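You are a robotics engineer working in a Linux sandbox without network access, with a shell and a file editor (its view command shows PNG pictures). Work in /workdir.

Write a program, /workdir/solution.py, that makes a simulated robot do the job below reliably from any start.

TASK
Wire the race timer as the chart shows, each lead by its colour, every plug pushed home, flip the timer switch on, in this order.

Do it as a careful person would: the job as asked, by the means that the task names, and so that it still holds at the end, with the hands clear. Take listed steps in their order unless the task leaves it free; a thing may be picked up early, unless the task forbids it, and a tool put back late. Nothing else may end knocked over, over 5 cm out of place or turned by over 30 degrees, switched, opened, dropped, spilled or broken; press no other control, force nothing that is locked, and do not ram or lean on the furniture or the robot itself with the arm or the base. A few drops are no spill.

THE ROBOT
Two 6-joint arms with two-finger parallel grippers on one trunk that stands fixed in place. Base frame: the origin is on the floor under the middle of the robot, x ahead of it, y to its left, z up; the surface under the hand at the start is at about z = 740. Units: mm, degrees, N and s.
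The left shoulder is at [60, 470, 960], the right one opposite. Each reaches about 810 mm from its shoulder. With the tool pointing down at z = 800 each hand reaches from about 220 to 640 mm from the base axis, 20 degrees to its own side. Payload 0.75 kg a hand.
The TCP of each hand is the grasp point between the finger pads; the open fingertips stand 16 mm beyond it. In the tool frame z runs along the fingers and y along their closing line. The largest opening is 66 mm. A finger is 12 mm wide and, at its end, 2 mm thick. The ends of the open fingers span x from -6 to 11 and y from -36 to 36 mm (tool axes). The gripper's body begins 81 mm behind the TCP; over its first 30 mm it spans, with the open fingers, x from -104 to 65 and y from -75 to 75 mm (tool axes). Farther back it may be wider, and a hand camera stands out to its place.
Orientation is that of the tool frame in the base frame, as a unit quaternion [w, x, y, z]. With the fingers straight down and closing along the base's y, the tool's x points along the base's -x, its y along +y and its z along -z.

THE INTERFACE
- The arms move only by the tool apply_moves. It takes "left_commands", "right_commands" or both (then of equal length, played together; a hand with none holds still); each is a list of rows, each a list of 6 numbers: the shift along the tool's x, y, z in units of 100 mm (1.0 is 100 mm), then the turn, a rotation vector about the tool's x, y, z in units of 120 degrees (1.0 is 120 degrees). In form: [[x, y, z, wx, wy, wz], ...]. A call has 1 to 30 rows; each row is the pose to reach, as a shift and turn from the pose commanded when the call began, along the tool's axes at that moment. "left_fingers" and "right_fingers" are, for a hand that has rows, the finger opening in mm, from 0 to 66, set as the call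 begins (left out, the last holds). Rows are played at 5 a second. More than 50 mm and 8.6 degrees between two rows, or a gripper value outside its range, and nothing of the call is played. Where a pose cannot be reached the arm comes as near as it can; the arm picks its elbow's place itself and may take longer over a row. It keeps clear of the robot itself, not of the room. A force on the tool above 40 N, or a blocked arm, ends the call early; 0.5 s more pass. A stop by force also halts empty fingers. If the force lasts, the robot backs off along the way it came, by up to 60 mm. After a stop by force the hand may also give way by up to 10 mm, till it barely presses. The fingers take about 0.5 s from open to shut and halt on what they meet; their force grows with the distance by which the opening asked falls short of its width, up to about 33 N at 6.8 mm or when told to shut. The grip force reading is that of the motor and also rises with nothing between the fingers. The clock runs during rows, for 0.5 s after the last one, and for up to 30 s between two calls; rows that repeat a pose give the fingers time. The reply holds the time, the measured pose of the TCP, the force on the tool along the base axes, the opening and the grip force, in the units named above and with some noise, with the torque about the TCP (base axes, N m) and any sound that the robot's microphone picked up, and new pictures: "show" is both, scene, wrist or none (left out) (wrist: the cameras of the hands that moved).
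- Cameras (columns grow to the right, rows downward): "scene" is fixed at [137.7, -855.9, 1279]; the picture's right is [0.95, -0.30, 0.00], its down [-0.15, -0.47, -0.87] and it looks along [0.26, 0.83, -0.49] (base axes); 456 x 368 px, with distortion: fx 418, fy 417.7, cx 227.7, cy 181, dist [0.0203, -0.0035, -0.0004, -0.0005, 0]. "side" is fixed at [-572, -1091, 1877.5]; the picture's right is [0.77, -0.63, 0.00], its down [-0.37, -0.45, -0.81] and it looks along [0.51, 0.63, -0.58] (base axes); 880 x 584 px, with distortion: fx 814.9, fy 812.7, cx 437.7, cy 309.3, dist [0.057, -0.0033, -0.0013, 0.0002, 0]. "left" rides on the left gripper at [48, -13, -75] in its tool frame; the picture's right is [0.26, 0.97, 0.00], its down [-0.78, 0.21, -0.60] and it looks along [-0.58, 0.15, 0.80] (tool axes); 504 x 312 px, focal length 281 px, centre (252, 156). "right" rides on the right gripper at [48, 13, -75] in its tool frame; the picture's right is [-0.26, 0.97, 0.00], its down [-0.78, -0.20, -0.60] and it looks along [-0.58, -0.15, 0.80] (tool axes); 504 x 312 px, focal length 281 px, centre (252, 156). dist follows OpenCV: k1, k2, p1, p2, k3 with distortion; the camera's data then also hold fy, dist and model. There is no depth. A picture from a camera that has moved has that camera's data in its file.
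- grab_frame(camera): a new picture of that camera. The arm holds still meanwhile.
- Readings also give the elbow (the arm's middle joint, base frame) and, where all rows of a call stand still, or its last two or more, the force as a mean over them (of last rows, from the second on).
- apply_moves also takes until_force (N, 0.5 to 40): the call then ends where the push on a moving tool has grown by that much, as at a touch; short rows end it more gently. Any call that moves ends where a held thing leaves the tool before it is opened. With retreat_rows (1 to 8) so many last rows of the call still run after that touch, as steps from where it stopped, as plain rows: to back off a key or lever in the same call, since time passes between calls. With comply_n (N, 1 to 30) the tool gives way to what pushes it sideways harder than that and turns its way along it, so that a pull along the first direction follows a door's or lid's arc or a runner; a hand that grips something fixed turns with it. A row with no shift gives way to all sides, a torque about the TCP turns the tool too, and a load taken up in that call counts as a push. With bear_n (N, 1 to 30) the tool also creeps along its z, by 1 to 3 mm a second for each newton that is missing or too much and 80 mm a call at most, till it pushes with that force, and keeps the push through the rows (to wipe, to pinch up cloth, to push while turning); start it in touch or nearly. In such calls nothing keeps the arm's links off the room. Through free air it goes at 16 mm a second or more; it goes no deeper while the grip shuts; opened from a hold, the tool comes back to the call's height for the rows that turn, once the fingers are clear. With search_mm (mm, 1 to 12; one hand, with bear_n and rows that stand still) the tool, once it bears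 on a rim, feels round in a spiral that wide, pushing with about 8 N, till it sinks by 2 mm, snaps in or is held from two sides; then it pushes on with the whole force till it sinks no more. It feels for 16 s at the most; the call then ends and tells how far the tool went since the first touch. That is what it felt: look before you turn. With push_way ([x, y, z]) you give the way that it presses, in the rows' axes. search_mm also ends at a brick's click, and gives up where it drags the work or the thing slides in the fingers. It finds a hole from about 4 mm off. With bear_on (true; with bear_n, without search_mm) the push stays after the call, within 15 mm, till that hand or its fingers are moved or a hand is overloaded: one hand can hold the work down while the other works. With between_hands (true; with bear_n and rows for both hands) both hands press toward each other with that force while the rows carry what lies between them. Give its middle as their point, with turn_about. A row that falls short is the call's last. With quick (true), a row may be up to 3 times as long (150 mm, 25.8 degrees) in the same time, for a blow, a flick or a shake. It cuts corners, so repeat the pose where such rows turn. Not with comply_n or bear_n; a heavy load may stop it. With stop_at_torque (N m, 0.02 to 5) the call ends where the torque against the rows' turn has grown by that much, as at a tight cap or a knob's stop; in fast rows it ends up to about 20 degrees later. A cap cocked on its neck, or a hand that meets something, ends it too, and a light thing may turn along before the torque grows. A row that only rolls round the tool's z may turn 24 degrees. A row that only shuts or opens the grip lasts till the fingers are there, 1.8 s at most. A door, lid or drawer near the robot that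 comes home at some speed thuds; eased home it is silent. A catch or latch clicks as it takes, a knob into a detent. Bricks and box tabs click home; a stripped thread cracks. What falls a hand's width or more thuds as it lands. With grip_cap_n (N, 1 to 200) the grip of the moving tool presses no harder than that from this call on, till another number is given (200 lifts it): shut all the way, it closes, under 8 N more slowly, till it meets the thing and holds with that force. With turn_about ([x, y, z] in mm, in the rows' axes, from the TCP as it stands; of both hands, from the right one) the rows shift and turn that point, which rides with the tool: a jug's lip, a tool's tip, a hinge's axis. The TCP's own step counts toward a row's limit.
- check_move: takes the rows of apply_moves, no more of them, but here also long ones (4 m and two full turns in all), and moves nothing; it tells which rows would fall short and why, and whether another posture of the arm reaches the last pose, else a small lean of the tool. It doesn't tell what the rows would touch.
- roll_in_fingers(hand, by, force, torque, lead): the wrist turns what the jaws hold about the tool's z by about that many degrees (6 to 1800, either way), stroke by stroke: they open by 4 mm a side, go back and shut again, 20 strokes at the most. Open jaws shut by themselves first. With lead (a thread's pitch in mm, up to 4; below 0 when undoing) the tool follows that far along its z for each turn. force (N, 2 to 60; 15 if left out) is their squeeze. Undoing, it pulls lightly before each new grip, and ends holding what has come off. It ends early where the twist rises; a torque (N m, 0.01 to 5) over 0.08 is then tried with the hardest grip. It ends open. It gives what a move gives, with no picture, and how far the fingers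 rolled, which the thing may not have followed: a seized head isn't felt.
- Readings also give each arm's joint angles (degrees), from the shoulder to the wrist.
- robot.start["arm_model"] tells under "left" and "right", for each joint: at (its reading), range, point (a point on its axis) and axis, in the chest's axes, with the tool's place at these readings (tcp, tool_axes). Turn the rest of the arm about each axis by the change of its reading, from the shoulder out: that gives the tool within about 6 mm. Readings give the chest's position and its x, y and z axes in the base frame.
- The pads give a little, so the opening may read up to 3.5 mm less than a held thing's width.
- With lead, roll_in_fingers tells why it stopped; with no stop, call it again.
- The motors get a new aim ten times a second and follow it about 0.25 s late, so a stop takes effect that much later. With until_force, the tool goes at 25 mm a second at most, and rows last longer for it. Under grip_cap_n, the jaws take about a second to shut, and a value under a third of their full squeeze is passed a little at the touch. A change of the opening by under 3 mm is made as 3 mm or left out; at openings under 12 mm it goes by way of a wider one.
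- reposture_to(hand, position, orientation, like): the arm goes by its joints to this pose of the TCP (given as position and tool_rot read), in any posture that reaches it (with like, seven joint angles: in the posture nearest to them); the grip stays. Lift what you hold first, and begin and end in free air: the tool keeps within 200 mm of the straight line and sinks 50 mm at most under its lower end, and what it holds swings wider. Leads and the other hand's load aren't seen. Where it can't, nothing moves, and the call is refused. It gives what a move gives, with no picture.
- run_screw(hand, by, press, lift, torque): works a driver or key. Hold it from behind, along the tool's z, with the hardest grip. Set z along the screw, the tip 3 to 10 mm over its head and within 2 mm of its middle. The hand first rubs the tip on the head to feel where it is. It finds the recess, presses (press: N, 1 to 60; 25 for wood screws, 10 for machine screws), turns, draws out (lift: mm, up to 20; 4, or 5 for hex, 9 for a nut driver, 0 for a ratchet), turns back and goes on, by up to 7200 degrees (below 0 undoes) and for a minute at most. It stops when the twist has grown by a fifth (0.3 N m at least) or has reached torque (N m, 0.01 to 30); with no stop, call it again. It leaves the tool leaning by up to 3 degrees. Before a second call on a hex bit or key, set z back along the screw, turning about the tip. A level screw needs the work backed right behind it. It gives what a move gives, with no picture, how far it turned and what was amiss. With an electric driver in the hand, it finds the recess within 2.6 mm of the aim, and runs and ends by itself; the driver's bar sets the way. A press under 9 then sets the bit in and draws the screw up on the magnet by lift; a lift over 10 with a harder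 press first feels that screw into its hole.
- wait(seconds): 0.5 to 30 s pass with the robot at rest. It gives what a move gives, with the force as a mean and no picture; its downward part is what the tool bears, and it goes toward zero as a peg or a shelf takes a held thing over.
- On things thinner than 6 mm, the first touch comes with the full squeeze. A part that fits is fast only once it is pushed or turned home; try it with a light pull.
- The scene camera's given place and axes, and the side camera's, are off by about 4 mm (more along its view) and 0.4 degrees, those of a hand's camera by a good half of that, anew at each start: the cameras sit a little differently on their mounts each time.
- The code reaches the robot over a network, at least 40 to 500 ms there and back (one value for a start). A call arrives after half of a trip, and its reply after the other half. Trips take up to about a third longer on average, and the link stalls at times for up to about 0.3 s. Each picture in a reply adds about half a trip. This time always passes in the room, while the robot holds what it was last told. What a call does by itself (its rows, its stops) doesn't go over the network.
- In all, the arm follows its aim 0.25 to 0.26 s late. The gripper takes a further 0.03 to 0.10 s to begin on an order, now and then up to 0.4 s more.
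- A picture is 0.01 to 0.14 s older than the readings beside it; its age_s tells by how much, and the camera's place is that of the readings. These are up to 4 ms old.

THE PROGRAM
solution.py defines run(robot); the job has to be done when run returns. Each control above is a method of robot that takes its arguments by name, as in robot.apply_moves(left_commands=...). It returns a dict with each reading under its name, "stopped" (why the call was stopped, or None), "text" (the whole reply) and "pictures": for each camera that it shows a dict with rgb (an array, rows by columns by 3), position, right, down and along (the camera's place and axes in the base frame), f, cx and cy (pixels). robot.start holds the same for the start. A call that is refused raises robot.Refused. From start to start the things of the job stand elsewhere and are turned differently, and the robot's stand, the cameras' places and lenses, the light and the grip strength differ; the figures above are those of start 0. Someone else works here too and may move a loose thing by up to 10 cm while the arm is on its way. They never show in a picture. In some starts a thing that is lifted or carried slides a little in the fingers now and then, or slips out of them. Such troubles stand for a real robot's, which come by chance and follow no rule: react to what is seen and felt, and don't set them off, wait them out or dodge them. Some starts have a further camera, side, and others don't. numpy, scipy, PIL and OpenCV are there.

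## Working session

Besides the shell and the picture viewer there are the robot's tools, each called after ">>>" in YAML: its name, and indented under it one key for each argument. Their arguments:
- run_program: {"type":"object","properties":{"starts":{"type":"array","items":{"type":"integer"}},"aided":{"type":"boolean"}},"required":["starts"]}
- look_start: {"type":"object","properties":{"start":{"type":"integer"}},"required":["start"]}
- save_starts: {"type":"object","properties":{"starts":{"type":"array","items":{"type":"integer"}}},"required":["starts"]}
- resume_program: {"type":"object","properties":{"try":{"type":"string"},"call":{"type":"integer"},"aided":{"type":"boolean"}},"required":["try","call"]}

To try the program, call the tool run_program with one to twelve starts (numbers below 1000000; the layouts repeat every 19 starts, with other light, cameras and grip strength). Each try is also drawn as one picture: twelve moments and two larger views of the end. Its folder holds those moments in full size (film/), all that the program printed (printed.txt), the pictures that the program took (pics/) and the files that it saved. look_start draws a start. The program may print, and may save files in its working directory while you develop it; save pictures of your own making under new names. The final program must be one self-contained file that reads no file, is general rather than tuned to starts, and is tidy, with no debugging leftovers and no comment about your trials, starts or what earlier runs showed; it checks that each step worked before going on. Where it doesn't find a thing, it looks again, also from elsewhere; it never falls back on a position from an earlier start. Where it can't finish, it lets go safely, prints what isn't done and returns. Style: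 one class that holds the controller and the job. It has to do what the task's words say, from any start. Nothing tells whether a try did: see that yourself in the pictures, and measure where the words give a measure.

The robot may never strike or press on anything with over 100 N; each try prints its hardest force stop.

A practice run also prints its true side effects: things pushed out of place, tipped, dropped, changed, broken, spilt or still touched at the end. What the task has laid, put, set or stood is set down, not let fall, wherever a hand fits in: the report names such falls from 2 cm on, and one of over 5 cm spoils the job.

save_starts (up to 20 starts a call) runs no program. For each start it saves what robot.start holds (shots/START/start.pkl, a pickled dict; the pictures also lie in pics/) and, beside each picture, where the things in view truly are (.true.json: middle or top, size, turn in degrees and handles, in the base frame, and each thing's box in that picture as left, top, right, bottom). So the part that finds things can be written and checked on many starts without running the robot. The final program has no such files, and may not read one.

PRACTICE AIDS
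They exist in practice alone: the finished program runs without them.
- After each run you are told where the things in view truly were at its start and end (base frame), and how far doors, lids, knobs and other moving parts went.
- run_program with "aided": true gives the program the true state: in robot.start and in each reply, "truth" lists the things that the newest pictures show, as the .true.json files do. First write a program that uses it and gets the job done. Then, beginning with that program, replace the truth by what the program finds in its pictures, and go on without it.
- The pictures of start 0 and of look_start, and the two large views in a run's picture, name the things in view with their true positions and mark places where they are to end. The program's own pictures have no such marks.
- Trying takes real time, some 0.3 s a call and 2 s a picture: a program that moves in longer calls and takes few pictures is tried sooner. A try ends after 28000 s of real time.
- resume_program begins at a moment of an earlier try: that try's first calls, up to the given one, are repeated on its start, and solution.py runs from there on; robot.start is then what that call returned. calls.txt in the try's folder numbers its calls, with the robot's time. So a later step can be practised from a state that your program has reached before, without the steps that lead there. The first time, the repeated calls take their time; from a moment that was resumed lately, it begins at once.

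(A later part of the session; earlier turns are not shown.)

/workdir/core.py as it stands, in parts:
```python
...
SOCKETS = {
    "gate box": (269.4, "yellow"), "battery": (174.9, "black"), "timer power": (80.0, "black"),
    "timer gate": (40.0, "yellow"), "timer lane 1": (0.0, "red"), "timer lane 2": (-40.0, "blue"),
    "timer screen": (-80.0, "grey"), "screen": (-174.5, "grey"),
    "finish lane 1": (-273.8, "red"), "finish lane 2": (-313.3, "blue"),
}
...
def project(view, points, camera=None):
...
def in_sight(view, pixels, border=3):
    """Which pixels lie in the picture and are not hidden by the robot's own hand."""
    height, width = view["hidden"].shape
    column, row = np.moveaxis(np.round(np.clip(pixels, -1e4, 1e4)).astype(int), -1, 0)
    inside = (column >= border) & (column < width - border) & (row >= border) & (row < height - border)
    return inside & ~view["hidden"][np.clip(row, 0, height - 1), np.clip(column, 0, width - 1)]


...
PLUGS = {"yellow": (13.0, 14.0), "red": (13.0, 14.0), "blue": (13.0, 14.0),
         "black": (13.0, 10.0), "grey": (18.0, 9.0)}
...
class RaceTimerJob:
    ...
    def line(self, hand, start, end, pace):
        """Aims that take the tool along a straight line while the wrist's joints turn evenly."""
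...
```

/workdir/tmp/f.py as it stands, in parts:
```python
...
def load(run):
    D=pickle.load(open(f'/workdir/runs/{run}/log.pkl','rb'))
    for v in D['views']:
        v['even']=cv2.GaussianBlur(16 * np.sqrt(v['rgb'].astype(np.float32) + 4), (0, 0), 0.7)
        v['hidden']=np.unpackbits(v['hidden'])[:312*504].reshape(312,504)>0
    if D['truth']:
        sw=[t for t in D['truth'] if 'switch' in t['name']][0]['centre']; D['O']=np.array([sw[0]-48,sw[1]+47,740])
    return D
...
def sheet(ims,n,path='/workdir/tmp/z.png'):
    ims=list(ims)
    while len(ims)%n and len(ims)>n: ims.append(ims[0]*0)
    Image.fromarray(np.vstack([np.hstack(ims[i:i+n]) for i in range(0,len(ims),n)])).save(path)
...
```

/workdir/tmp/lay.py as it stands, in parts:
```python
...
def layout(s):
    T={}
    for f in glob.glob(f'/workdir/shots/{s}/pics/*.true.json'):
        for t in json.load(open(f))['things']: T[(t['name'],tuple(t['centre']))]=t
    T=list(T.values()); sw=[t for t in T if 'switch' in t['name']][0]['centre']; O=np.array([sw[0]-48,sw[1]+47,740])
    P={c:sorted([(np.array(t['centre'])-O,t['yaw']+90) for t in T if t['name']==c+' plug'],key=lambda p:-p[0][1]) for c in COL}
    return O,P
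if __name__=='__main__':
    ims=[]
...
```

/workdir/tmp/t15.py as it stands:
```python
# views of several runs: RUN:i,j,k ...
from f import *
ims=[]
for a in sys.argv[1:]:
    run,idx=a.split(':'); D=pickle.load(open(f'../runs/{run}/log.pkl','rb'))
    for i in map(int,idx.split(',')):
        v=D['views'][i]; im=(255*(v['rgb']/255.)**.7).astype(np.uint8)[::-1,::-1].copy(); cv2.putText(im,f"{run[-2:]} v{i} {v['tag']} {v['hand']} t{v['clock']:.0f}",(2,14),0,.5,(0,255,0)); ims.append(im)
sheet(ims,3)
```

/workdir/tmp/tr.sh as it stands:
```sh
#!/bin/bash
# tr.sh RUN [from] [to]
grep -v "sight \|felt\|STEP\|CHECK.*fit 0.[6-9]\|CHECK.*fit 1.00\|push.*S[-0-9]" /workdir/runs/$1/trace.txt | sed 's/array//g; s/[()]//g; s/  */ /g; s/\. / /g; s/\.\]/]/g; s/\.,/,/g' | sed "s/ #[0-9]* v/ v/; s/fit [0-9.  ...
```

```bash
cd /workdir; W=150 tmp/tr.sh 019_start42 1 48; echo; W=150 tmp/tr.sh 019_start46 1 50
```

```text
[85 v21] pick right t 14 -> None cost 6.9 q 0.98 crowd 0.0 [-201.9 -179.3] 117
[104 v24] held w 11.9 rise -1.4 Fz 9 grip [ 1.4 -0.1 0.1] truth [-205, -178, 45], 26.0, 91
[116 v24] put [-200 0] 76
[116 v24] pick left t 20 -> battery cost 1.2 q 0.80 crowd 0.0 [-200 0] 76
[137 v27] held w 11.9 rise 1.7 Fz 7 grip [ 2.7 -1.6 -0.8] truth [-195, 1, 45], -13.0, 92
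[137 v27] draw [-129.1 -276 ] [[-200 , 7.4], [-200 , 214.9]] -> [-165.4 -68 ]
[187 v34] push B 1.5 10:4.6-1.5,-6 14:9.3S-1.7,-7 
[190 v35] IN battery [-14 , 0.1, 0 ], 0.0, 89
[194 v36] pick left t 8 lean 10 -> timer power cost 5.3 q 0.84 crowd 4.0 [-231 23.9] 54
[210 v39] held w 11.9 rise 3.2 Fz 14 grip [-4.8 -5.4 0 ] truth [-230, 22, 45], 146.0, 90
[218 v40] SETBACK the black plug has slipped in the fingers
[236 v40] put [-225 160] -176
[240 v40] pick left t 20 -> timer power cost 0.5 q 0.80 crowd 0.0 [-225 160] -176
[242 v41] SETBACK the black plug is not where it was seen
[247 v41] pick left t 8 lean 10 -> timer power cost 4.9 q 0.88 crowd 0.0 [-214.5 163.3] 29
[268 v44] held w 11.9 rise 2.4 Fz 17 grip [ 0.2 -4.1 0.5] truth [-210, 162, 48], -61.0, 80
[313 v49] push A 0.2 10:2.6-2.9,-11 14:3.7-2.5,-14 18:5.0-0.8,-17 21:9.6S0.7,-13 
[316 v50] IN timer power [-14, 0, 1], 0.0, 86
[316 v50] pick left t 14 -> None cost 10.7 q 0.91 crowd 0.0 [-152.2 445.1] 112
[335 v53] held w 16.8 rise -1.1 Fz 15 grip [ 2.4 -0.1 0.8] truth [-149, 442, 45], 22.0, 89
[350 v53] put [-200 -120] -83
[350 v53] pick right t 20 -> screen cost 0.5 q 0.80 crowd 0.0 [-200 -120] -83
[372 v56] held w 16.8 rise 1.5 Fz 8 grip [ 0.5 -1.4 0.1] truth [-187, -115, 47], 172.0, 68
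[372 v56] draw [-87.4 141.8] [[-200 , -128.9], [-200 , -254.5]] -> [-127.4 21.1]
[381 v57] SETBACK the grey plug has slipped in the fingers
[395 v57] put [-200 -200] -78
[399 v57] pick right t 20 -> screen cost 0.4 q 0.80 crowd 0.0 [-200 -200] -78
[414 v60] held w 16.8 rise -0.1 Fz 8 grip [-4 0 0.1] truth [-205, -197, 49], -170.0, 63
[414 v60] draw [-127.4 21.1] [[-200 , -199.1], [-200 , -214.5]] -> [-127.4 21.1]
[433 v64] SETBACK the grey plug has slipped in the fingers
[447 v64] put [-200 -240] -76
[451 v64] pick right t 20 -> screen cost 1.1 q 0.80 crowd 0.0 [-200 -240] -76
[466 v67] held w 16.8 rise -1.3 Fz 8 grip [-0.2 0.1 0 ] truth [-205, -230, 50], -166.0, 59
[466 v67] draw [-127.4 21.1] [[-200 , -233.2], [-200 , -254.5]] -> [-127.4 21.1]
[507 v70] push B -1.1 10:-0.54.0,-6 14:6.0-4.5,-12 18:7.3-1.6,-18 21:8.5-1.8,-23 24:10.2-1.1,-22 
[510 v70] back True -30.2
[521 v73] SETBACK the grey plug has slipped in the fingers
[537 v73] put [-130 -240] -91
[541 v73] pick left t 14 -> gate box cost 2.8 q 0.96 crowd 0.8 [-167.6 -3.2] 153
[558 v74] SETBACK the yellow plug is not where it was seen
[564 v74] pick left t 14 lean 10 -> gate box cost 2.6 q 0.91 crowd 0.0 [-116.2 228 ] 127
[588 v77] held w 11.9 rise -0.1 Fz 9 grip [ 2.2 -1.6 0.5] truth [-127, 242, 48], 33.0, 92
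[588 v77] draw [-102.4 -167.3] [[-200 , 309.4], [-200 , 309.4]] -> [-113.5 -91.4]
[620 v79] push A 3.3 10:7.2-1.5,-4 14:12.9S-1.5,-4 
[623 v80] IN gate box [-12 , 0.6, 0 ], 0.0, 90
[628 v81] pick left t 20 -> timer gate cost 1.5 q 0.97 crowd 0.1 [-123.4 -44.8] -79
[646 v84] held w 11.9 rise 0.2 Fz 10 grip [ 2.5 -0.1 -0.1] truth [-122, -43, 41], -168.0, 89
[679 v87] push B 4.0 10:8.3-0.8,-7 14:13.8S-0.5,-8 

[92 v21] pick left t 8 -> battery cost 2.3 q 0.97 crowd 0.0 [-176.2 -40.6] 89
[116 v24] held w 11.9 rise -0.2 Fz 2 grip [ 2.9 -0.2 -0.2] truth [-177, -41, 44], -1.0, 91
[116 v24] draw [-185.8 -312.2] [[-200, -21], [-200 , 174.9]] -> [-192.8 -110 ]
[154 v27] push A 1.9 10:3.2-0.6,-11 14:4.5-0.4,-14 18:8.8S-1.7,-14 
[157 v28] IN battery [-14 , 0.1, -1 ], 0.0, 93
[166 v30] pick left t 20 -> timer power cost 1.1 q 0.97 crowd 0.0 [-205.6 9.5] -120
[189 v33] held w 11.9 rise -0.9 Fz 7 grip [ 3.2 0.1 -0.5] truth [-209, 13, 41], 149.0, 89
[219 v35] push B 2.2 10:5.0-0.8,-7 14:9.4S-0.8,-9 
[223 v36] IN timer power [-13, 0, 1], 0.0, 88
[223 v36] pick left t 14 -> None cost 10.4 q 0.97 crowd 0.0 [-79.3 403.8] 97
[241 v39] held w 16.9 rise -1.2 Fz 13 grip [ 3 0.1 -0.1] truth [-85, 395, 41], 6.0, 89
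[261 v39] put [-200 -80] -153
[261 v39] pick right t 20 -> screen cost 0.7 q 0.80 crowd 0.0 [-200 -80] -153
[294 v42] held w 16.9 rise 0.2 Fz 8 grip [-0.5 0.9 -1.6] truth [-192, -73, 49], 119.0, 95
[294 v42] draw [-55 165.4] [[-200 , -78.5], [-200 , -254.5]] -> [-116.1 17.9]
[360 v50] push A 0.8 10:2.7-0.9,-8 14:5.3-0.3,-10 18:5.5S-0.5,-20 
[363 v51] IN screen [-16 , -0.5, 0 ], 0.0, 90
[428 v64] pick right t 20 -> timer screen cost 2.2 q 0.86 crowd 2.0 [-139.8 -110.3] 174
[453 v66] SETBACK the fingers came down on something at the grey plug
[459 v66] pick right t 14 -> timer screen cost 3.9 q 0.80 crowd 1.5 [-145.1 -111.9] 175
[503 v68] tipped -42 [-150 -110.5]
[503 v68] SETBACK the grey plug stood on its narrow side
[519 v70] pick right t 28 -> timer screen cost 4.9 q 0.87 crowd 0.2 [-147.4 -124.4] 179
[527 v71] SETBACK the grey plug is not where it was seen
[533 v71] pick left t 14 -> gate box cost 0.9 q 0.97 crowd 0.3 [-91.4 221.2] 82
[561 v74] held w 11.9 rise -1.2 Fz 13 grip [1.1 0.1 0.2] truth [-94, 223, 42], -6.0, 90
[561 v74] draw [ -69.4 -162.5] [[-200 , 324.8], [-200 , 349.4]] -> [-95.4 -47 ]
[592 v76] push B 5.7 10:8.5-0.7,-6 14:13.4S-0.3,-5 
[595 v77] IN gate box [-11 , 0.6, 0 ], 0.0, 89
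[600 v78] pick left t 20 -> timer gate cost 3.1 q 0.99 crowd 2.1 [-105.4 -21.7] -62
[617 v81] held w 11.9 rise -0.4 Fz 6 grip [ 0.7 0 -0.3] truth [-104, -20, 41], -151.0, 89
[650 v84] push A 3.8 10:8.6-0.4,-6 14:14.4S0.2,-10 
[653 v85] IN timer gate [-11, 0, 0], -1.0, 89
[653 v85] pick right t 14 -> finish lane 1 cost 1.5 q 1.00 crowd 0.0 [-114.7 -78 ] -81
[675 v88] held w 11.9 rise 1.5 Fz 12 grip [ 2.3 -1.5 0.1] truth [-114, -81, 45], -173.0, 91
[675 v88] draw [-96.9 342.2] [[-200 , -166.5], [-200 , -273.8]] -> [-128.1 160.3]
[735 v96] push B 3.3 10:8.2-1.4,-4 14:10.1-0.9,-14 18:10.8-0.3,-18 21:15.5S-0.7,-14 
[738 v97] IN finish lane 1 [-11 , -1.2, 0 ], 0.0, 91
[746 v99] pick left t 20 -> timer lane 1 cost 4.5 q 0.92 crowd 3.2 [-122.1 93.5] 81
[764 v102] held w 11.9 rise 1.6 Fz 8 grip [-3.4 -2 0.5] truth [-123, 95, 40], 1.0, 91
[777 v103] #348 777.4 l aim-read [0 0 0] true [-41.2 13.5 46.2] F [1.4, -2.2, -1.0] w 11.9 stopped in row 10 left hand: the force on the tool passed i
[777 v103] SETBACK the left arm was stopped near its goal
[801 v103] put [-225 0] 155
[809 v103] pick left t 20 -> timer lane 1 cost 0.0 q 0.80 crowd 0.0 [-225 0] 155
[812 v104] SETBACK the red plug is not where it was seen
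[831 v105] pick left t 20 -> timer lane 1 cost 1.5 q 0.92 crowd 1.2 [-142.6 -18.2] -132
[851 v108] held w 11.9 rise -1.1 Fz 1 grip [-0.2 -0.1 0.1] truth [-143, -18, 44], 139.0, 91
[889 v111] push A 3.9 10:7.5-0.8,-4 14:9.2-0.9,-10 18:14.2S-0.6,-10 
[893 v112] IN timer lane 1 [-11, 1, 0], -2.0, 90
[893 v112] pick right t 14 -> finish lane 2 cost 1.4 q 0.99 crowd 0.3 [ -67.6 -372 ] -76
```

```bash
cd /workdir/tmp; python t15.py 019_start43:23,24,25,28 019_start44:23,34,35,36 019_start46:40,52,53,64; python - <<'E'
from f import *
for run,col,rng in (('43','grey',range(19,34)),('44','grey',range(19,40)),('44','red',range(19,40)),('46','grey',range(36,68))):
    D=pickle.load(open(f'../runs/019_start{run}/log.pkl','rb')); sw=[t for t in D['truth'] if 'switch' in t['name']][0]['centre']; O=np.array([sw[0]-48,sw[1]+47,740]); last=None
    print(run,col)
    for i in rng:
        v=D['views'][i]
        s=' '.join(f"{t['name'][-4:]}{(np.array(t['centre'])-O).astype(int)}"+(f"h{t['yaw']+90:.0f}t{t['tilt']}" if 'plug' in t['name'] else f"s{t.get('size')}") for t in v['truth'] if t['name'].startswith(col))
        if s!=last and s: print(' ',i,v['tag'],' '.join(s.split()))
        last=s
E
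```

```text
43 grey
  19 look lead[-147 320 5]sNone plug[-125 454 6]h78t90 plug[-164 184 7]h265t87
  22 pick lead[-150 318 21]sNone plug[-129 450 42]h78t89 plug[-164 183 7]h264t89
  23 look lead[-264 -67 -22]sNone plug[-145 -51 9]h86t90 plug[-313 -75 -129]h98t7
  28 look lead[-295 -74 -67]sNone plug[-217 -59 10]h-75t86 plug[-313 -77 -200]h-78t3
  31 look lead[-294 -78 -67]sNone plug[-216 -74 10]h-83t85 plug[-311 -79 -200]h-85t3
44 grey
  19 look lead[-98 270 3]sNone plug[-152 395 6]h113t90 plug[-44 144 6]h-67t90
  22 pick lead[-99 270 19]sNone plug[-152 395 6]h113t90 plug[-49 144 42]h-68t89
  23 look lead[-166 96 3]sNone plug[-120 224 7]h65t89 plug[-196 -38 6]h261t90
  25 pick lead[-166 90 19]sNone plug[-120 217 7]h66t90 plug[-197 -42 42]h262t92
  26 sight_socket lead[-172 -132 26]sNone plug[-297 -78 -2]h166t65 plug[ -41 -173 43]h1t91
  27 sight_socket lead[-167 -137 24]sNone plug[-288 -74 4]h149t72 plug[ -36 -174 41]h1t92
  28 sight_socket lead[-171 -140 20]sNone plug[-299 -87 3]h155t88 plug[ -40 -176 42]h0t93
  29 sight_socket lead[-172 -146 22]sNone plug[-300 -108 -10]h173t59 plug[ -38 -174 40]h0t92
  30 sight_socket lead[-175 -164 23]sNone plug[-304 -151 -16]h183t50 plug[ -38 -174 41]h0t92
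  31 sight_socket lead[-176 -167 22]sNone plug[-305 -157 -17]h184t49 plug[ -39 -176 40]h0t93
  32 sight_socket lead[-176 -168 23]sNone plug[-305 -163 -18]h186t48 plug[ -39 -174 41]h0t91
  33 insert lead[-150 -171 25]sNone plug[-286 -165 5]h180t78 plug[ -14 -175 41]h1t87
44 red
  19 look lead[-113 57 4]sNone plug[-128 268 6]h90t90 plug[-104 -155 6]h268t90
  23 look lead[-114 57 4]sNone plug[-142 268 6]h96t90 plug[-104 -155 6]h268t90
  25 pick lead[-115 57 4]sNone plug[-142 268 6]h95t90 plug[-104 -155 6]h267t90
  26 sight_socket lead[-217 -88 -17]sNone plug[-319 -98 -148]h170t3 plug[ -72 -164 8]h-70t89
  27 sight_socket lead[-217 -88 -17]sNone plug[-319 -98 -148]h170t3 plug[ -72 -164 8]h-70t88
  28 sight_socket lead[-214 -91 -18]sNone plug[-304 -112 -151]h179t4 plug[ -72 -164 8]h-70t89
  29 sight_socket lead[-216 -89 -18]sNone plug[-309 -102 -152]h168t4 plug[ -72 -163 8]h-70t89
46 grey
  36 insert lead[-67 264 3]sNone plug[-83 399 6]h97t90 plug[-51 128 6]h-83t90
  39 pick lead[-68 262 19]sNone plug[-85 395 41]h96t89 plug[-51 128 6]h-84t90
  40 look lead[-132 28 10]sNone plug[-193 -74 10]h205t90 plug[-87 150 8]h56t83
  42 pick lead[-133 30 25]sNone plug[-192 -73 49]h209t95 plug[-87 150 8]h56t83
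  43 sight_socket lead[ -68 -167 19]sNone plug[ -44 -174 48]h0t96 plug[-141 -112 14]h-85t97
  44 sight_socket lead[ -67 -168 17]sNone plug[ -42 -175 43]h0t94 plug[-141 -112 14]h-88t97
  45 sight_socket lead[ -67 -167 18]sNone plug[ -42 -175 43]h0t93 plug[-141 -112 14]h-90t97
  46 sight_socket lead[ -66 -167 17]sNone plug[ -41 -174 42]h0t93 plug[-141 -112 14]h-89t97
  47 sight_socket lead[ -66 -167 18]sNone plug[ -40 -175 42]h0t91 plug[-142 -112 13]h269t98
  48 sight_socket lead[ -66 -167 17]sNone plug[ -39 -175 41]h0t90 plug[-142 -112 13]h-90t98
  49 sight_socket lead[ -65 -167 17]sNone plug[ -38 -175 41]h0t90 plug[-142 -112 13]h-89t98
  50 sight_socket lead[ -66 -166 17]sNone plug[ -39 -174 41]h0t90 plug[-142 -112 13]h-89t98
  51 insert lead[ -53 -164 16]sNone plug[ -16 -175 40]h0t90 plug[-142 -112 14]h-87t97
  67 look lead[ -51 -164 16]sNone plug[ -16 -175 40]h0t90 plug[-138 -111 10]h261t93
```

View /workdir/tmp/z.png

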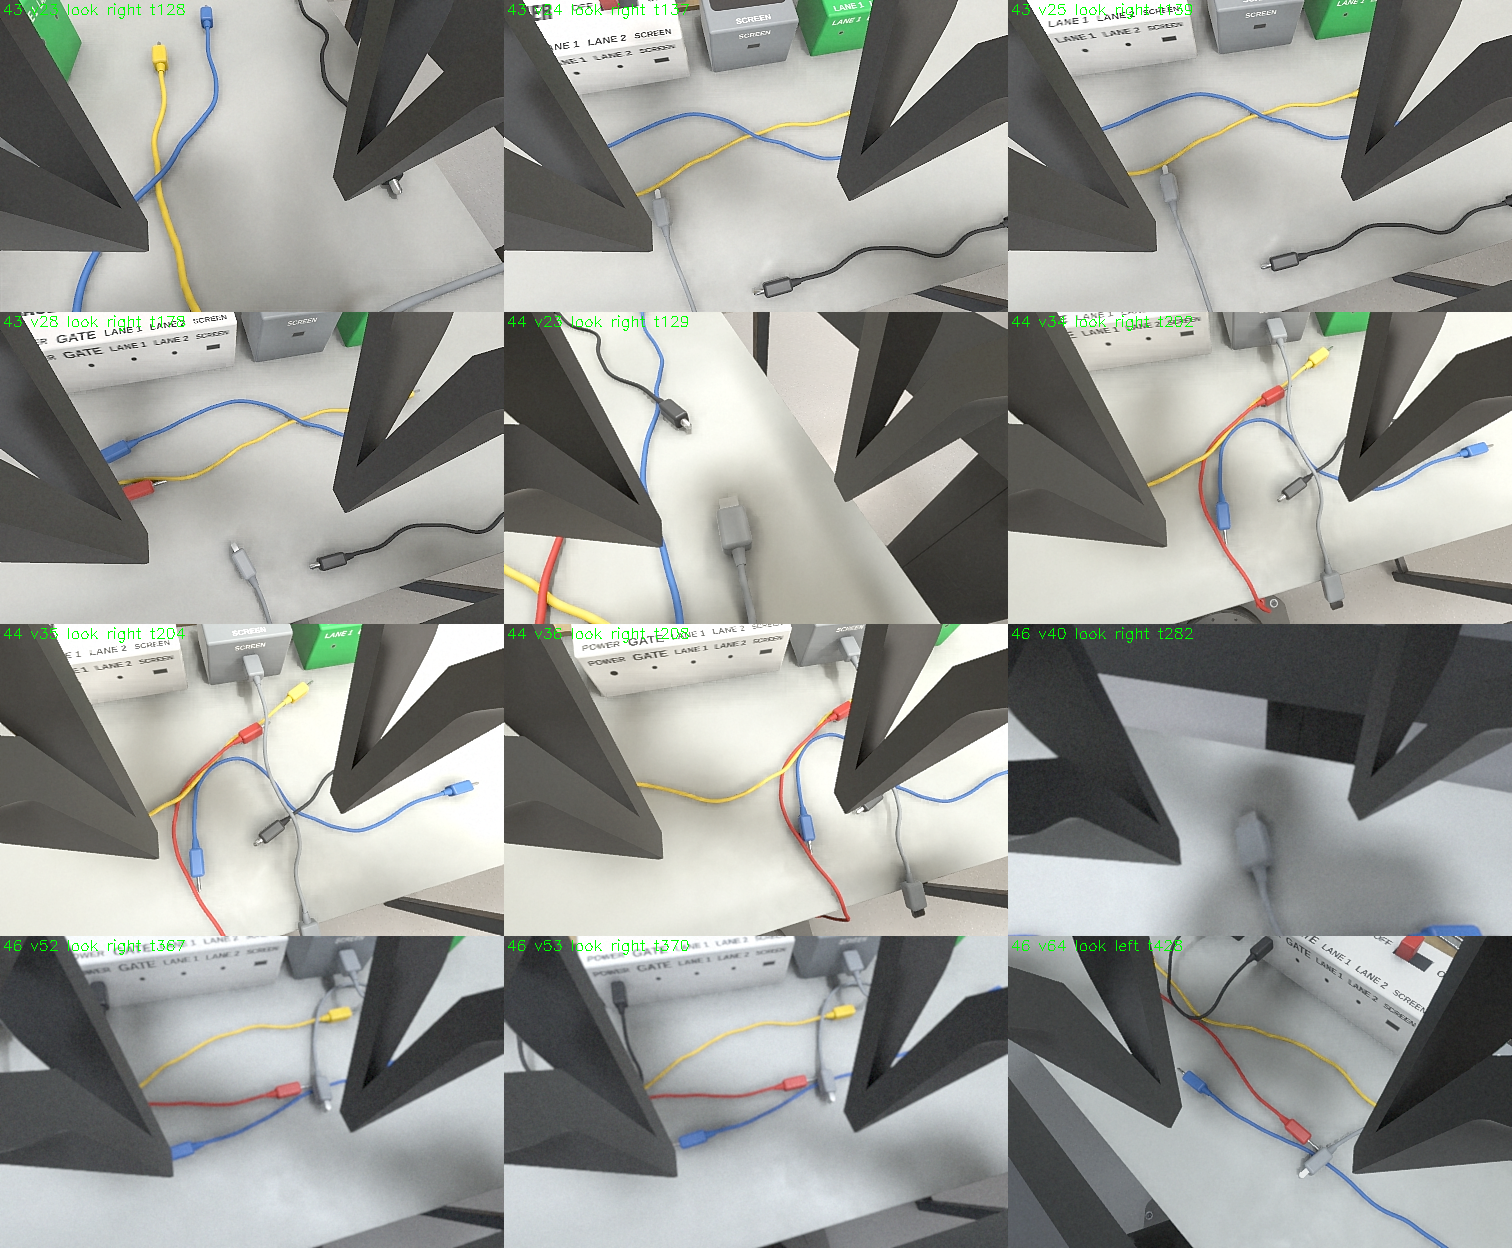

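```bash
cd /workdir; W=150 tmp/tr.sh 019_start42 49 64; echo; W=150 tmp/tr.sh 019_start49 | grep -v "held w\|IN "; echo; W=150 tmp/tr.sh 019_start50 | grep -v "IN "; python -c "import mujoco" 2>&1 | tail -1
```

```text
[682 v88] IN timer gate [-11, 0, 0], -1.0, 90
[682 v88] pick right t 28 -> finish lane 2 cost 7.0 q 0.83 crowd 0.4 [-21.8 -8.5] 35
[690 v89] SETBACK the blue plug is not where it was seen
[695 v89] pick right t 8 lean 10 -> finish lane 2 cost 23.0 q 0.95 crowd 0.0 [-223.9 12.7] 15
[711 v92] held w 11.9 rise 0.8 Fz 12 grip [-3.9 -2.6 0.9] truth [-223, 12, 46], 142.0, 84
[711 v92] draw [-649 -100.8] [[-200 , -14.5], [-200 , -313.3]] -> [-591.9 -113.2]
[769 v100] push A 0.3 10:7.3-2.1,-1 14:10.3-0.8,-12 18:13.8S-0.8,-15 
[773 v101] IN finish lane 2 [-12 , -1.7, 0 ], 190.0, 90
[857 v120] SETBACK no loose blue plug is in sight
[952 v139] SETBACK no loose blue plug is in sight
[1045 v158] SETBACK no loose blue plug is in sight
[1138 v177] SETBACK no loose blue plug is in sight
[1231 v196] SETBACK no loose blue plug is in sight
[1323 v215] SETBACK no loose blue plug is in sight
[1416 v234] SETBACK no loose blue plug is in sight
[1509 v253] SETBACK no loose blue plug is in sight

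[71 v19] pick left t 14 -> gate box cost 1.4 q 0.99 crowd 0.1 [-67.8 95 ] 89
[93 v22] draw [ -74.1 -296.3] [[-200 , 201.5], [-200 , 389.4]] -> [-131.5 -14.8]
[140 v28] push B 3.1 10:7.1-1.1,-3 14:9.7-0.7,-9 18:14.1S-0.9,-8 
[146 v30] pick left t 20 -> timer gate cost 1.6 q 0.98 crowd 1.0 [-106.8 1.5] -66
[211 v41] push A 4.7 10:8.9-0.9,-8 14:14.2S-0.7,-9 
[214 v42] pick left t 8 lean -10 -> battery cost 4.8 q 0.97 crowd 0.0 [-127.8 -66.2] 79
[230 v45] draw [-184.3 -331.8] [[-200 , -1.4], [-200 , 174.9]] -> [-191.1 -110 ]
[274 v51] push B 2.3 10:4.4-1.2,-8 14:9.2S-1.4,-9 
[285 v54] pick left t 20 -> timer power cost 0.9 q 0.95 crowd 0.0 [-220.2 23.9] -120
[355 v65] push A 0.8 10:4.3-1.3,-8 14:9.2S-1.1,-6 
[358 v66] pick left t 14 -> None cost 6.0 q 0.91 crowd 0.0 [-185.1 37.8] -91
[386 v69] put [-200 -120] -92
[386 v69] pick right t 20 -> screen cost 0.7 q 0.80 crowd 0.0 [-200 -120] -92
[395 v70] SETBACK the grey plug is not where it was seen
[404 v71] pick right t 14 -> screen cost 2.7 q 0.83 crowd 0.0 [-196.5 -119.8] -92
[420 v74] draw [-186.7 164.7] [[-200 , -124.6], [-200 , -254.5]] -> [-191.6 30.4]
[448 v76] push B -1.9 10:-0.8-0.6,-10 14:3.0-0.7,-10 
[451 v76] back True -32.9
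[465 v77] push A -1.7 10:-1.20.0,-12 14:3.0-1.4,-8 
[468 v77] back True -30.8
[482 v78] push B 0.7 10:3.50.8,-5 14:7.8S1.1,-8 
[494 v81] pick right t 20 -> timer screen cost 0.6 q 0.89 crowd 0.0 [-238.4 -40.3] 133
[548 v87] push A 1.6 10:4.30.1,-7 14:9.0S0.1,-9 
[550 v88] pick left t 28 -> timer lane 2 cost 7.7 q 0.99 crowd 0.0 [-42.7 48.6] 15
[567 v90] SETBACK the fingers came down on something at the blue plug
[572 v90] pick right t 36 lean 10 -> finish lane 2 cost 9.2 q 0.99 crowd 0.0 [-42.7 48.6] 15
[579 v91] SETBACK the blue plug is not where it was seen
[584 v91] pick right t 14 -> finish lane 2 cost 3.2 q 0.94 crowd 0.3 [-115.6 -475.8] -102
[592 v92] SETBACK the blue plug is not where it was seen
[596 v92] pick right t 14 lean -10 -> finish lane 1 cost 5.2 q 0.96 crowd 1.5 [-193.9 -50.8] -106
[613 v95] draw [-72.2 360.9] [[-200 , -58.9], [-200 , -393.8]] -> [-137.6 41.8]
[664 v103] push B 3.2 10:8.7-1.5,-5 14:14.4S-1.1,-7 
[673 v105] pick left t 20 -> timer lane 1 cost 0.6 q 0.98 crowd 0.1 [-118.3 29.5] 53
[728 v114] push A 3.6 10:8.3-0.5,-5 14:13.7S-0.5,-8 
[732 v115] pick left t 8 lean -10 -> None cost 21.4 q 0.89 crowd 3.5 [-42.8 67.2] 34
[750 v118] #393 750.2 l aim-read [0 0 0] true [-133.9 89.2 55.3] F [2.5, -1.2, 0.0] w 12.0 stopped in row 13 left hand: the arm was blocked; the comma
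[750 v118] SETBACK the left arm was stopped on its way
[754 v118] #395 754.1 l aim-read [0 0 0] true [-134.6 86.4 60.6] F [3.8, -1.2, -0.3] w 12.0 stopped in row 6 left hand: the arm was blocked; the comma
[764 v119] pick right t 28 -> finish lane 2 cost 10.3 q 0.91 crowd 6.2 [-130.3 92 ] 75
[788 v122] #412 787.6 r aim-read [0 0 0] true [-129.1 45 85.5] F [2.4, 0.4, -2.2] w 12.0 stopped in row 9 right hand: the force on the tool passed its
[788 v122] SETBACK the right arm was stopped on its way
[798 v122] put [-200 40] 102
[802 v122] pick right t 14 -> finish lane 2 cost 4.5 q 0.80 crowd 0.0 [-200 40] 102
[815 v125] draw [-120.9 -318.6] [] -> [-120.9 -318.6]
[867 v133] push B 1.5 10:2.30.5,-1 14:7.3-1.6,-2 18:13.5S-1.3,-5 
[875 v136] pick right t 14 lean 10 -> timer lane 2 cost 5.9 q 0.97 crowd 0.0 [ -91.9 -426.6] 19
[924 v142] push A 2.7 10:4.91.5,-4 14:9.3-0.1,-12 18:14.6S-0.1,-14 
[927 v143] INSPECT
[948 v151] CHECK timer power inf fit 0.14 [-70 7 -33]
[951 v153] pick left t 14 -> timer power cost 0.2 q 0.99 crowd 0.0 [-88 83.9] -37
[1014 v164] push B 0.9 10:0.5-0.2,-7 14:4.3-0.7,-6 18:9.3S-0.7,-9 
[1018 v165] INSPECT
[1040 v175] SWITCH
[1043 v176] KNOB right -47.2 [0.0]
[1063 v177] KNOB right -62.2 [15.0]

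[122 v30] pick right t 14 -> None cost 6.0 q 0.98 crowd 0.0 [-114.9 -40.6] 72
[139 v33] held w 12.0 rise -1.5 Fz 9 grip [ 2.1 0 -0.3] truth [-116, -42, 43], -19.0, 90
[151 v33] put [-225 120] 94
[151 v33] pick left t 20 -> battery cost 0.7 q 0.80 crowd 0.0 [-225 120] 94
[172 v36] held w 12.0 rise -1.8 Fz 5 grip [ 1.3 -0 0.4] truth [-227, 120, 43], 4.0, 91
[172 v36] draw [-194.2 -163.3] [[-200 , 142.9], [-200 , 294.9]] -> [-197.2 9.9]
[200 v38] push A 2.7 10:5.0-0.5,-6 14:9.2S-1.4,-8 
[207 v40] pick left t 28 -> timer power cost 1.7 q 0.95 crowd 0.0 [-218.7 19.7] -126
[225 v43] held w 12.0 rise -1.0 Fz 8 grip [ 1.5 -0.1 0.5] truth [-221, 23, 42], 144.0, 90
[254 v45] push B 2.5 10:5.1-0.2,-5 14:9.7S-0.6,-5 
[257 v46] pick left t 14 -> None cost 9.5 q 0.87 crowd 0.0 [-94.6 273.7] 98
[274 v49] held w 17.0 rise -0.6 Fz 8 grip [ 1.5 0.1 -0.8] truth [-99, 273, 44], 6.0, 93
[293 v49] put [-225 80] 160
[293 v49] pick right t 20 -> screen cost 2.6 q 0.80 crowd 0.0 [-225 80] 160
[313 v50] SETBACK the grey plug is not where it was seen
[324 v51] pick right t 20 -> screen cost 1.7 q 0.91 crowd 0.0 [-73.2 33.6] -21
[339 v54] held w 17.0 rise 0.0 Fz 6 grip [-0.4 -0.5 1.3] truth [-82, 35, 41], -113.0, 89
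[339 v54] draw [-180.7 80.6] [[-200 , -69.2], [-200 , -374.5]] -> [-189.1 -89.7]
[371 v56] push A 2.3 10:4.5-0.4,-7 14:8.4S-0.8,-6 
[377 v58] pick right t 14 -> timer screen cost 2.3 q 0.82 crowd 0.0 [-124.7 -182.2] -116
[394 v61] held w 17.0 rise -1.7 Fz 10 grip [ 2.3 -0 -0.3] truth [-129, -175, 53], 173.0, 65
[422 v63] push B 0.7 10:1.25.6,-4 
[425 v63] back True -31.0
[446 v64] #213 446.2 r aim-read [0 0 0] true [-10.4 -85 48.1] F [-2.7, -2.4, 0.0] w 17.0 stopped in row 5 right hand: the force on the tool passed its
[447 v64] push A 0.9 10:1.12.6,-11 14:5.8-0.4,-15 18:9.2-2.8,-24 21:9.3-3.2,-33 24:7.6-3.9,-3 STOP
[450 v64] back True -28.8
[468 v66] push B -1.9 10:-0.1-4.6,-14 14:-0.1-5.0,-20 
[471 v66] back True -28.5
[474 v67] SETBACK the grey plug has slipped in the fingers
[492 v67] put [-200 -80] 151
[495 v67] pick right t 20 -> timer screen cost 0.0 q 0.80 crowd 0.0 [-200 -80] 151
[510 v70] held w 17.0 rise -1.6 Fz 7 grip [ 0.3 -0.1 1.7] truth [-194, -92, 45], 25.0, 83
[543 v73] push A 2.4 10:4.7-0.5,-6 14:8.4S-0.7,-8 
[546 v74] pick left t 8 lean -10 -> gate box cost 8.1 q 0.94 crowd 0.1 [-53.3 100.8] 54
[566 v77] held w 12.0 rise 2.4 Fz 7 grip [-3.9 -3.6 -0.4] truth [-54, 99, 46], -32.0, 92
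[566 v77] draw [-128.5 -270.1] [[-200 , 201.9], [-200 , 269.4]] -> [-145.1 -136.9]
[605 v79] push B 2.5 10:6.60.3,-2 14:9.5-0.1,-9 18:11.4-0.3,-16 21:11.5-0.6,-23 24:11.7-0.7,-24 
[608 v79] back True -35.1
[631 v80] push A 2.3 10:6.0-0.9,-4 14:8.5-0.5,-11 18:10.90.0,-17 21:10.9-0.3,-26 24:11.1-0.3,-26 
[634 v80] back True -35.2
[634 v80] SETBACK the yellow plug did not go home in the gate box socket
[648 v80] put [-200 240] 98
[651 v80] pick left t 20 -> gate box cost 0.3 q 0.80 crowd 0.0 [-200 240] 98
[664 v83] held w 12.0 rise -1.1 Fz 7 grip [ 0.6 -0.1 0.5] truth [-205, 246, 43], -6.0, 90
[664 v83] draw [-145.1 -136.9] [[-200 , 244.8], [-200 , 269.4]] -> [-145.1 -136.9]
[695 v85] push B 4.2 10:7.5-1.7,-4 14:11.7-1.0,-5 18:14.1S-0.6,-8 
[710 v90] pick right t 28 -> timer gate cost 1.7 q 1.00 crowd 0.0 [-141.1 -42.2] -82
[727 v93] held w 12.0 rise -1.0 Fz 5 grip [ 4.1 0.4 -0.2] truth [-140, -45, 47], -173.0, 89
[756 v95] push A 3.3 10:8.5-0.6,-6 14:13.6S-0.3,-9 
[759 v96] pick right t 14 -> finish lane 2 cost 4.1 q 0.96 crowd 0.8 [-123.5 -503.8] -102
[775 v99] held w 12.0 rise -3.1 Fz 7 grip [ 2.7 0.4 -0.9] truth [-120, -498, 39], 168.0, 90
[775 v99] draw [-30.8 -88.3] [[-200 , -513.3], [-200 , -513.3]] -> [ -36.9 -104.7]
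[828 v107] push B 2.2 10:7.8-1.5,-4 14:11.3-1.2,-7 18:14.0S-0.6,-15 
[834 v109] pick right t 20 -> timer lane 2 cost 0.8 q 0.99 crowd 0.0 [ -40.9 -121.8] 13
[850 v112] held w 12.0 rise -0.2 Fz 8 grip [ 0.6 -0.1 0.4] truth [ -41, -120, 44], -77.0, 90
[878 v115] push A 4.5 10:9.2-0.4,-4 14:13.9S-0.6,-9 
[882 v116] pick right t 14 lean -10 -> finish lane 1 cost 3.3 q 0.98 crowd 0.0 [-192.1 -13.7] -102
[898 v119] held w 12.0 rise -0.3 Fz 8 grip [ 2.1 -2 -0.1] truth [-188, -14, 46], 167.0, 89
[898 v119] draw [-104 396.8] [[-200 , -23.6], [-200 , -513.8]] -> [-165.8 -75.1]
[952 v127] push B 2.6 10:8.4-1.4,-3 14:12.6S-1.1,-8 
[959 v129] pick right t 14 -> timer lane 1 cost 1.8 q 0.99 crowd 0.9 [-179.9 -59.6] 38
[975 v132] held w 12.0 rise -1.2 Fz 8 grip [-0.4 -0 0.5] truth [-178, -58, 44], -50.0, 91
[1004 v135] push A 3.8 10:8.2-0.7,-7 14:13.4S-0.6,-10 
[1007 v136] INSPECT
[1018 v142] CHECK timer screen None fit 0.36 [-19 4 -2]
[1036 v148] SWITCH
[1042 v149] KNOB right -47.5 [0.0]
[1062 v150] KNOB right -62.5 [15.0]
```

View /workdir/runs/019_start48/film.png

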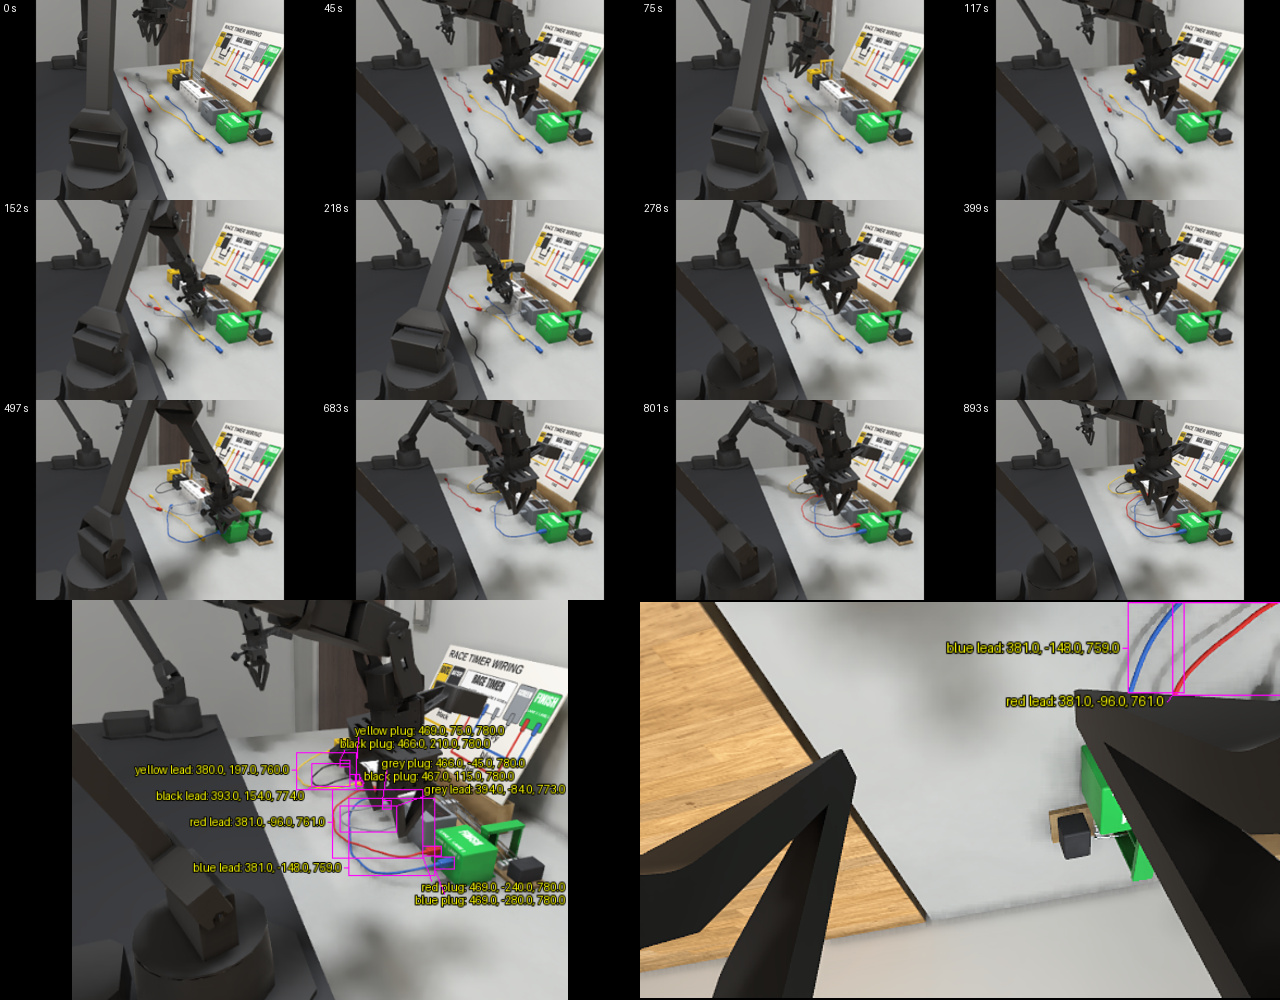

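```bash
cd /workdir/tmp; cat > t16.py <<'E'
from f import *
import json,glob
def truth(s):
    T={}
    for f in glob.glob(f'/workdir/shots/{s}/pics/*.true.json'):
        d=json.load(open(f)); d=d if isinstance(d,list) else d.get('things',d)
        for t in d: T[(t['name'],tuple(t['centre']))]=t
    return list(T.values())
def layout(s):
    T=truth(s); sw=[t for t in T if 'switch' in t['name']][0]['centre']; O=np.array([sw[0]-48,sw[1]+47,740])
    return O,{c:[(np.array(t['centre'])-O,t['yaw']+90) for t in T if t['name']==c+' plug'] for c in PLUGS}
BG={'red':(255,0,0),'blue':(0,80,255),'yellow':(210,180,0),'black':(0,0,0),'grey':(140,140,140)}
K=.4
def px(p): return (int((600-p[1])*K),int((25-p[0])*K))
def canvas():
    im=np.full((int(345*K),int(1200*K),3),255,np.uint8)
    cv2.line(im,px((-295,600)),px((-295,-600)),(0,150,0)); cv2.line(im,px((0,300)),px((0,-340)),(0,0,0))
    for n,(y,c) in SOCKETS.items(): cv2.circle(im,px((8,y)),3,BG[c],-1)
    for x in (-100,-200): cv2.line(im,px((x,600)),px((x,-600)),(230,230,230))
    return im
if __name__=='__main__':
    ims=[]
    for s in range(19):
        O,L=layout(s); im=canvas(); cv2.putText(im,f"{s} {O[0]:.0f},{O[1]:.0f}",(2,12),0,.4,(0,0,0))
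        for c,P in L.items():
            if len(P)==2: cv2.line(im,px(P[0][0]),px(P[1][0]),BG[c],1,cv2.LINE_AA)
            for p,h in P:
                d=np.array([np.cos(np.radians(h)),np.sin(np.radians(h)),0]); cv2.line(im,px(p-13*d),px(p+15*d),BG[c],4)
        ims.append(im)
    sheet(ims,3)
E
python t16.py
```

```text
(no output)
```

View /workdir/tmp/z.png

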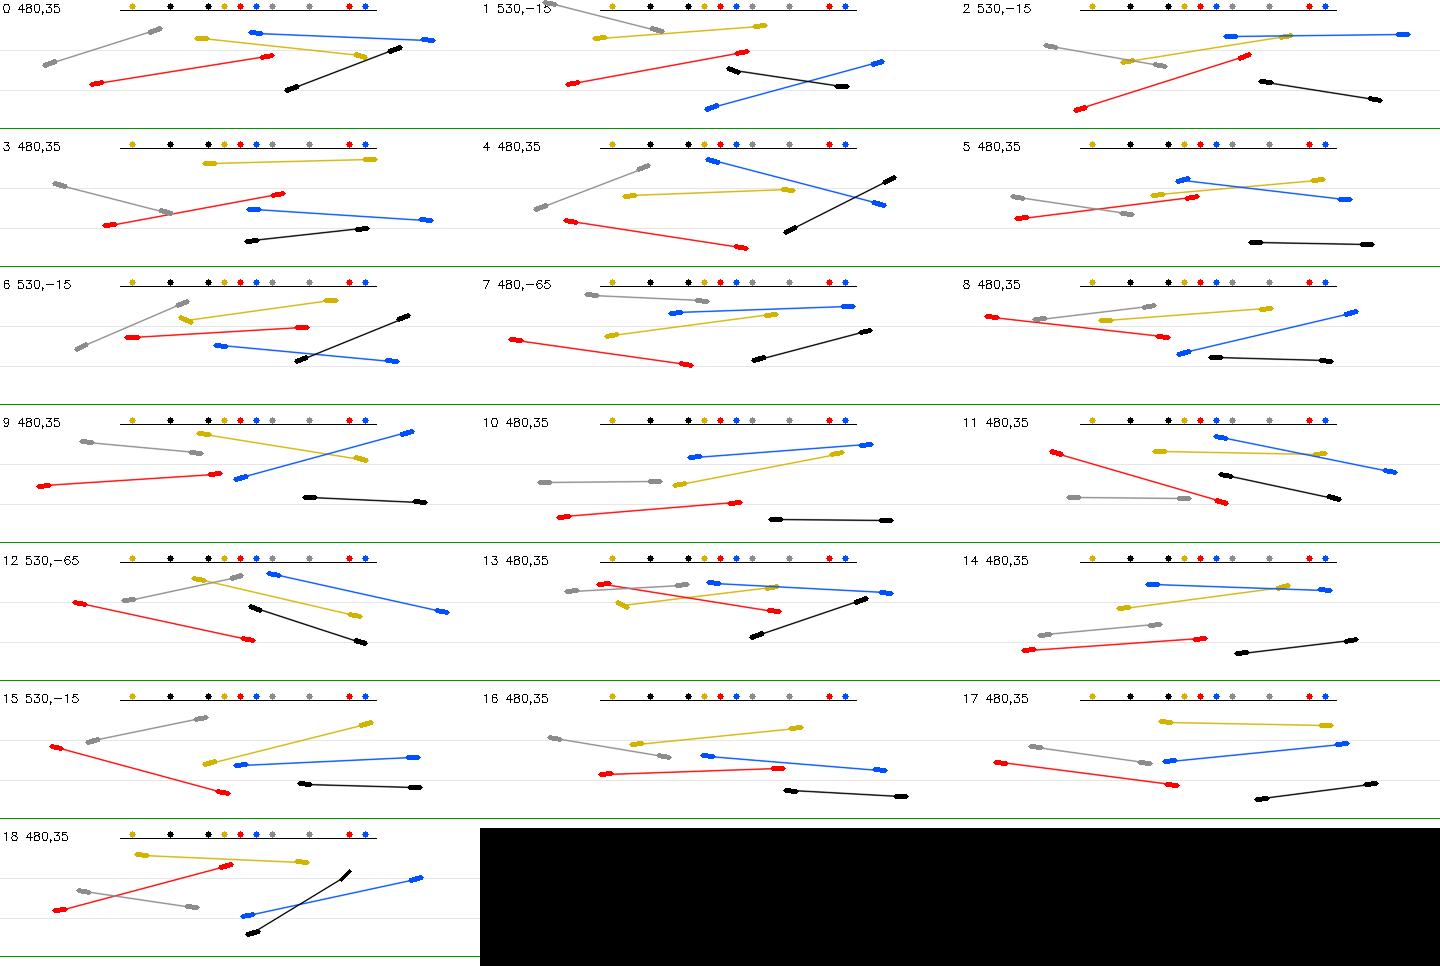

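```bash
cd /workdir/tmp; cat > t17.py <<'E'
# table mosaics from views: RUN:a-b
from f import *
def mosaic(V,s=1.2):
    xs,ys=np.arange(20,-330,-1/s),np.arange(600,-600,-1/s)
    P=np.stack(np.meshgrid(xs,ys,[3.],indexing='ij'),-1)[:,:,0]
    best=np.full(P.shape[:2],1e9); out=np.zeros(P.shape,np.uint8)
    for v in V:
        u=project(v,P); ok=in_sight(v,u)&((P-v['pose'][:3,3])@v['pose'][:3,2]>20); d=np.linalg.norm(P-v['pose'][:3,3],axis=2)
        m=ok&(d<best); best[m]=d[m]; out[m]=cv2.remap(v['rgb'],u.astype(np.float32),None,cv2.INTER_CUBIC)[m]
    return out
if __name__=='__main__':
    ims=[]
    for a in sys.argv[1:]:
        run=a.split(':')[0]; D=load(run); V=D['views']
        if ':' in a: lo,hi=map(int,a.split(':')[1].split('-')); V=V[lo:hi+1]
        else: V=[v for v in V if v['tag']=='look'][:10]
        im=mosaic(V); cv2.putText(im,a,(2,14),0,.5,(0,255,0)); ims.append(im)
    sheet(ims,1)
E
python t17.py 019_start40 019_start43 019_start44 019_start49 019_start50
```

```text
(no output)
```

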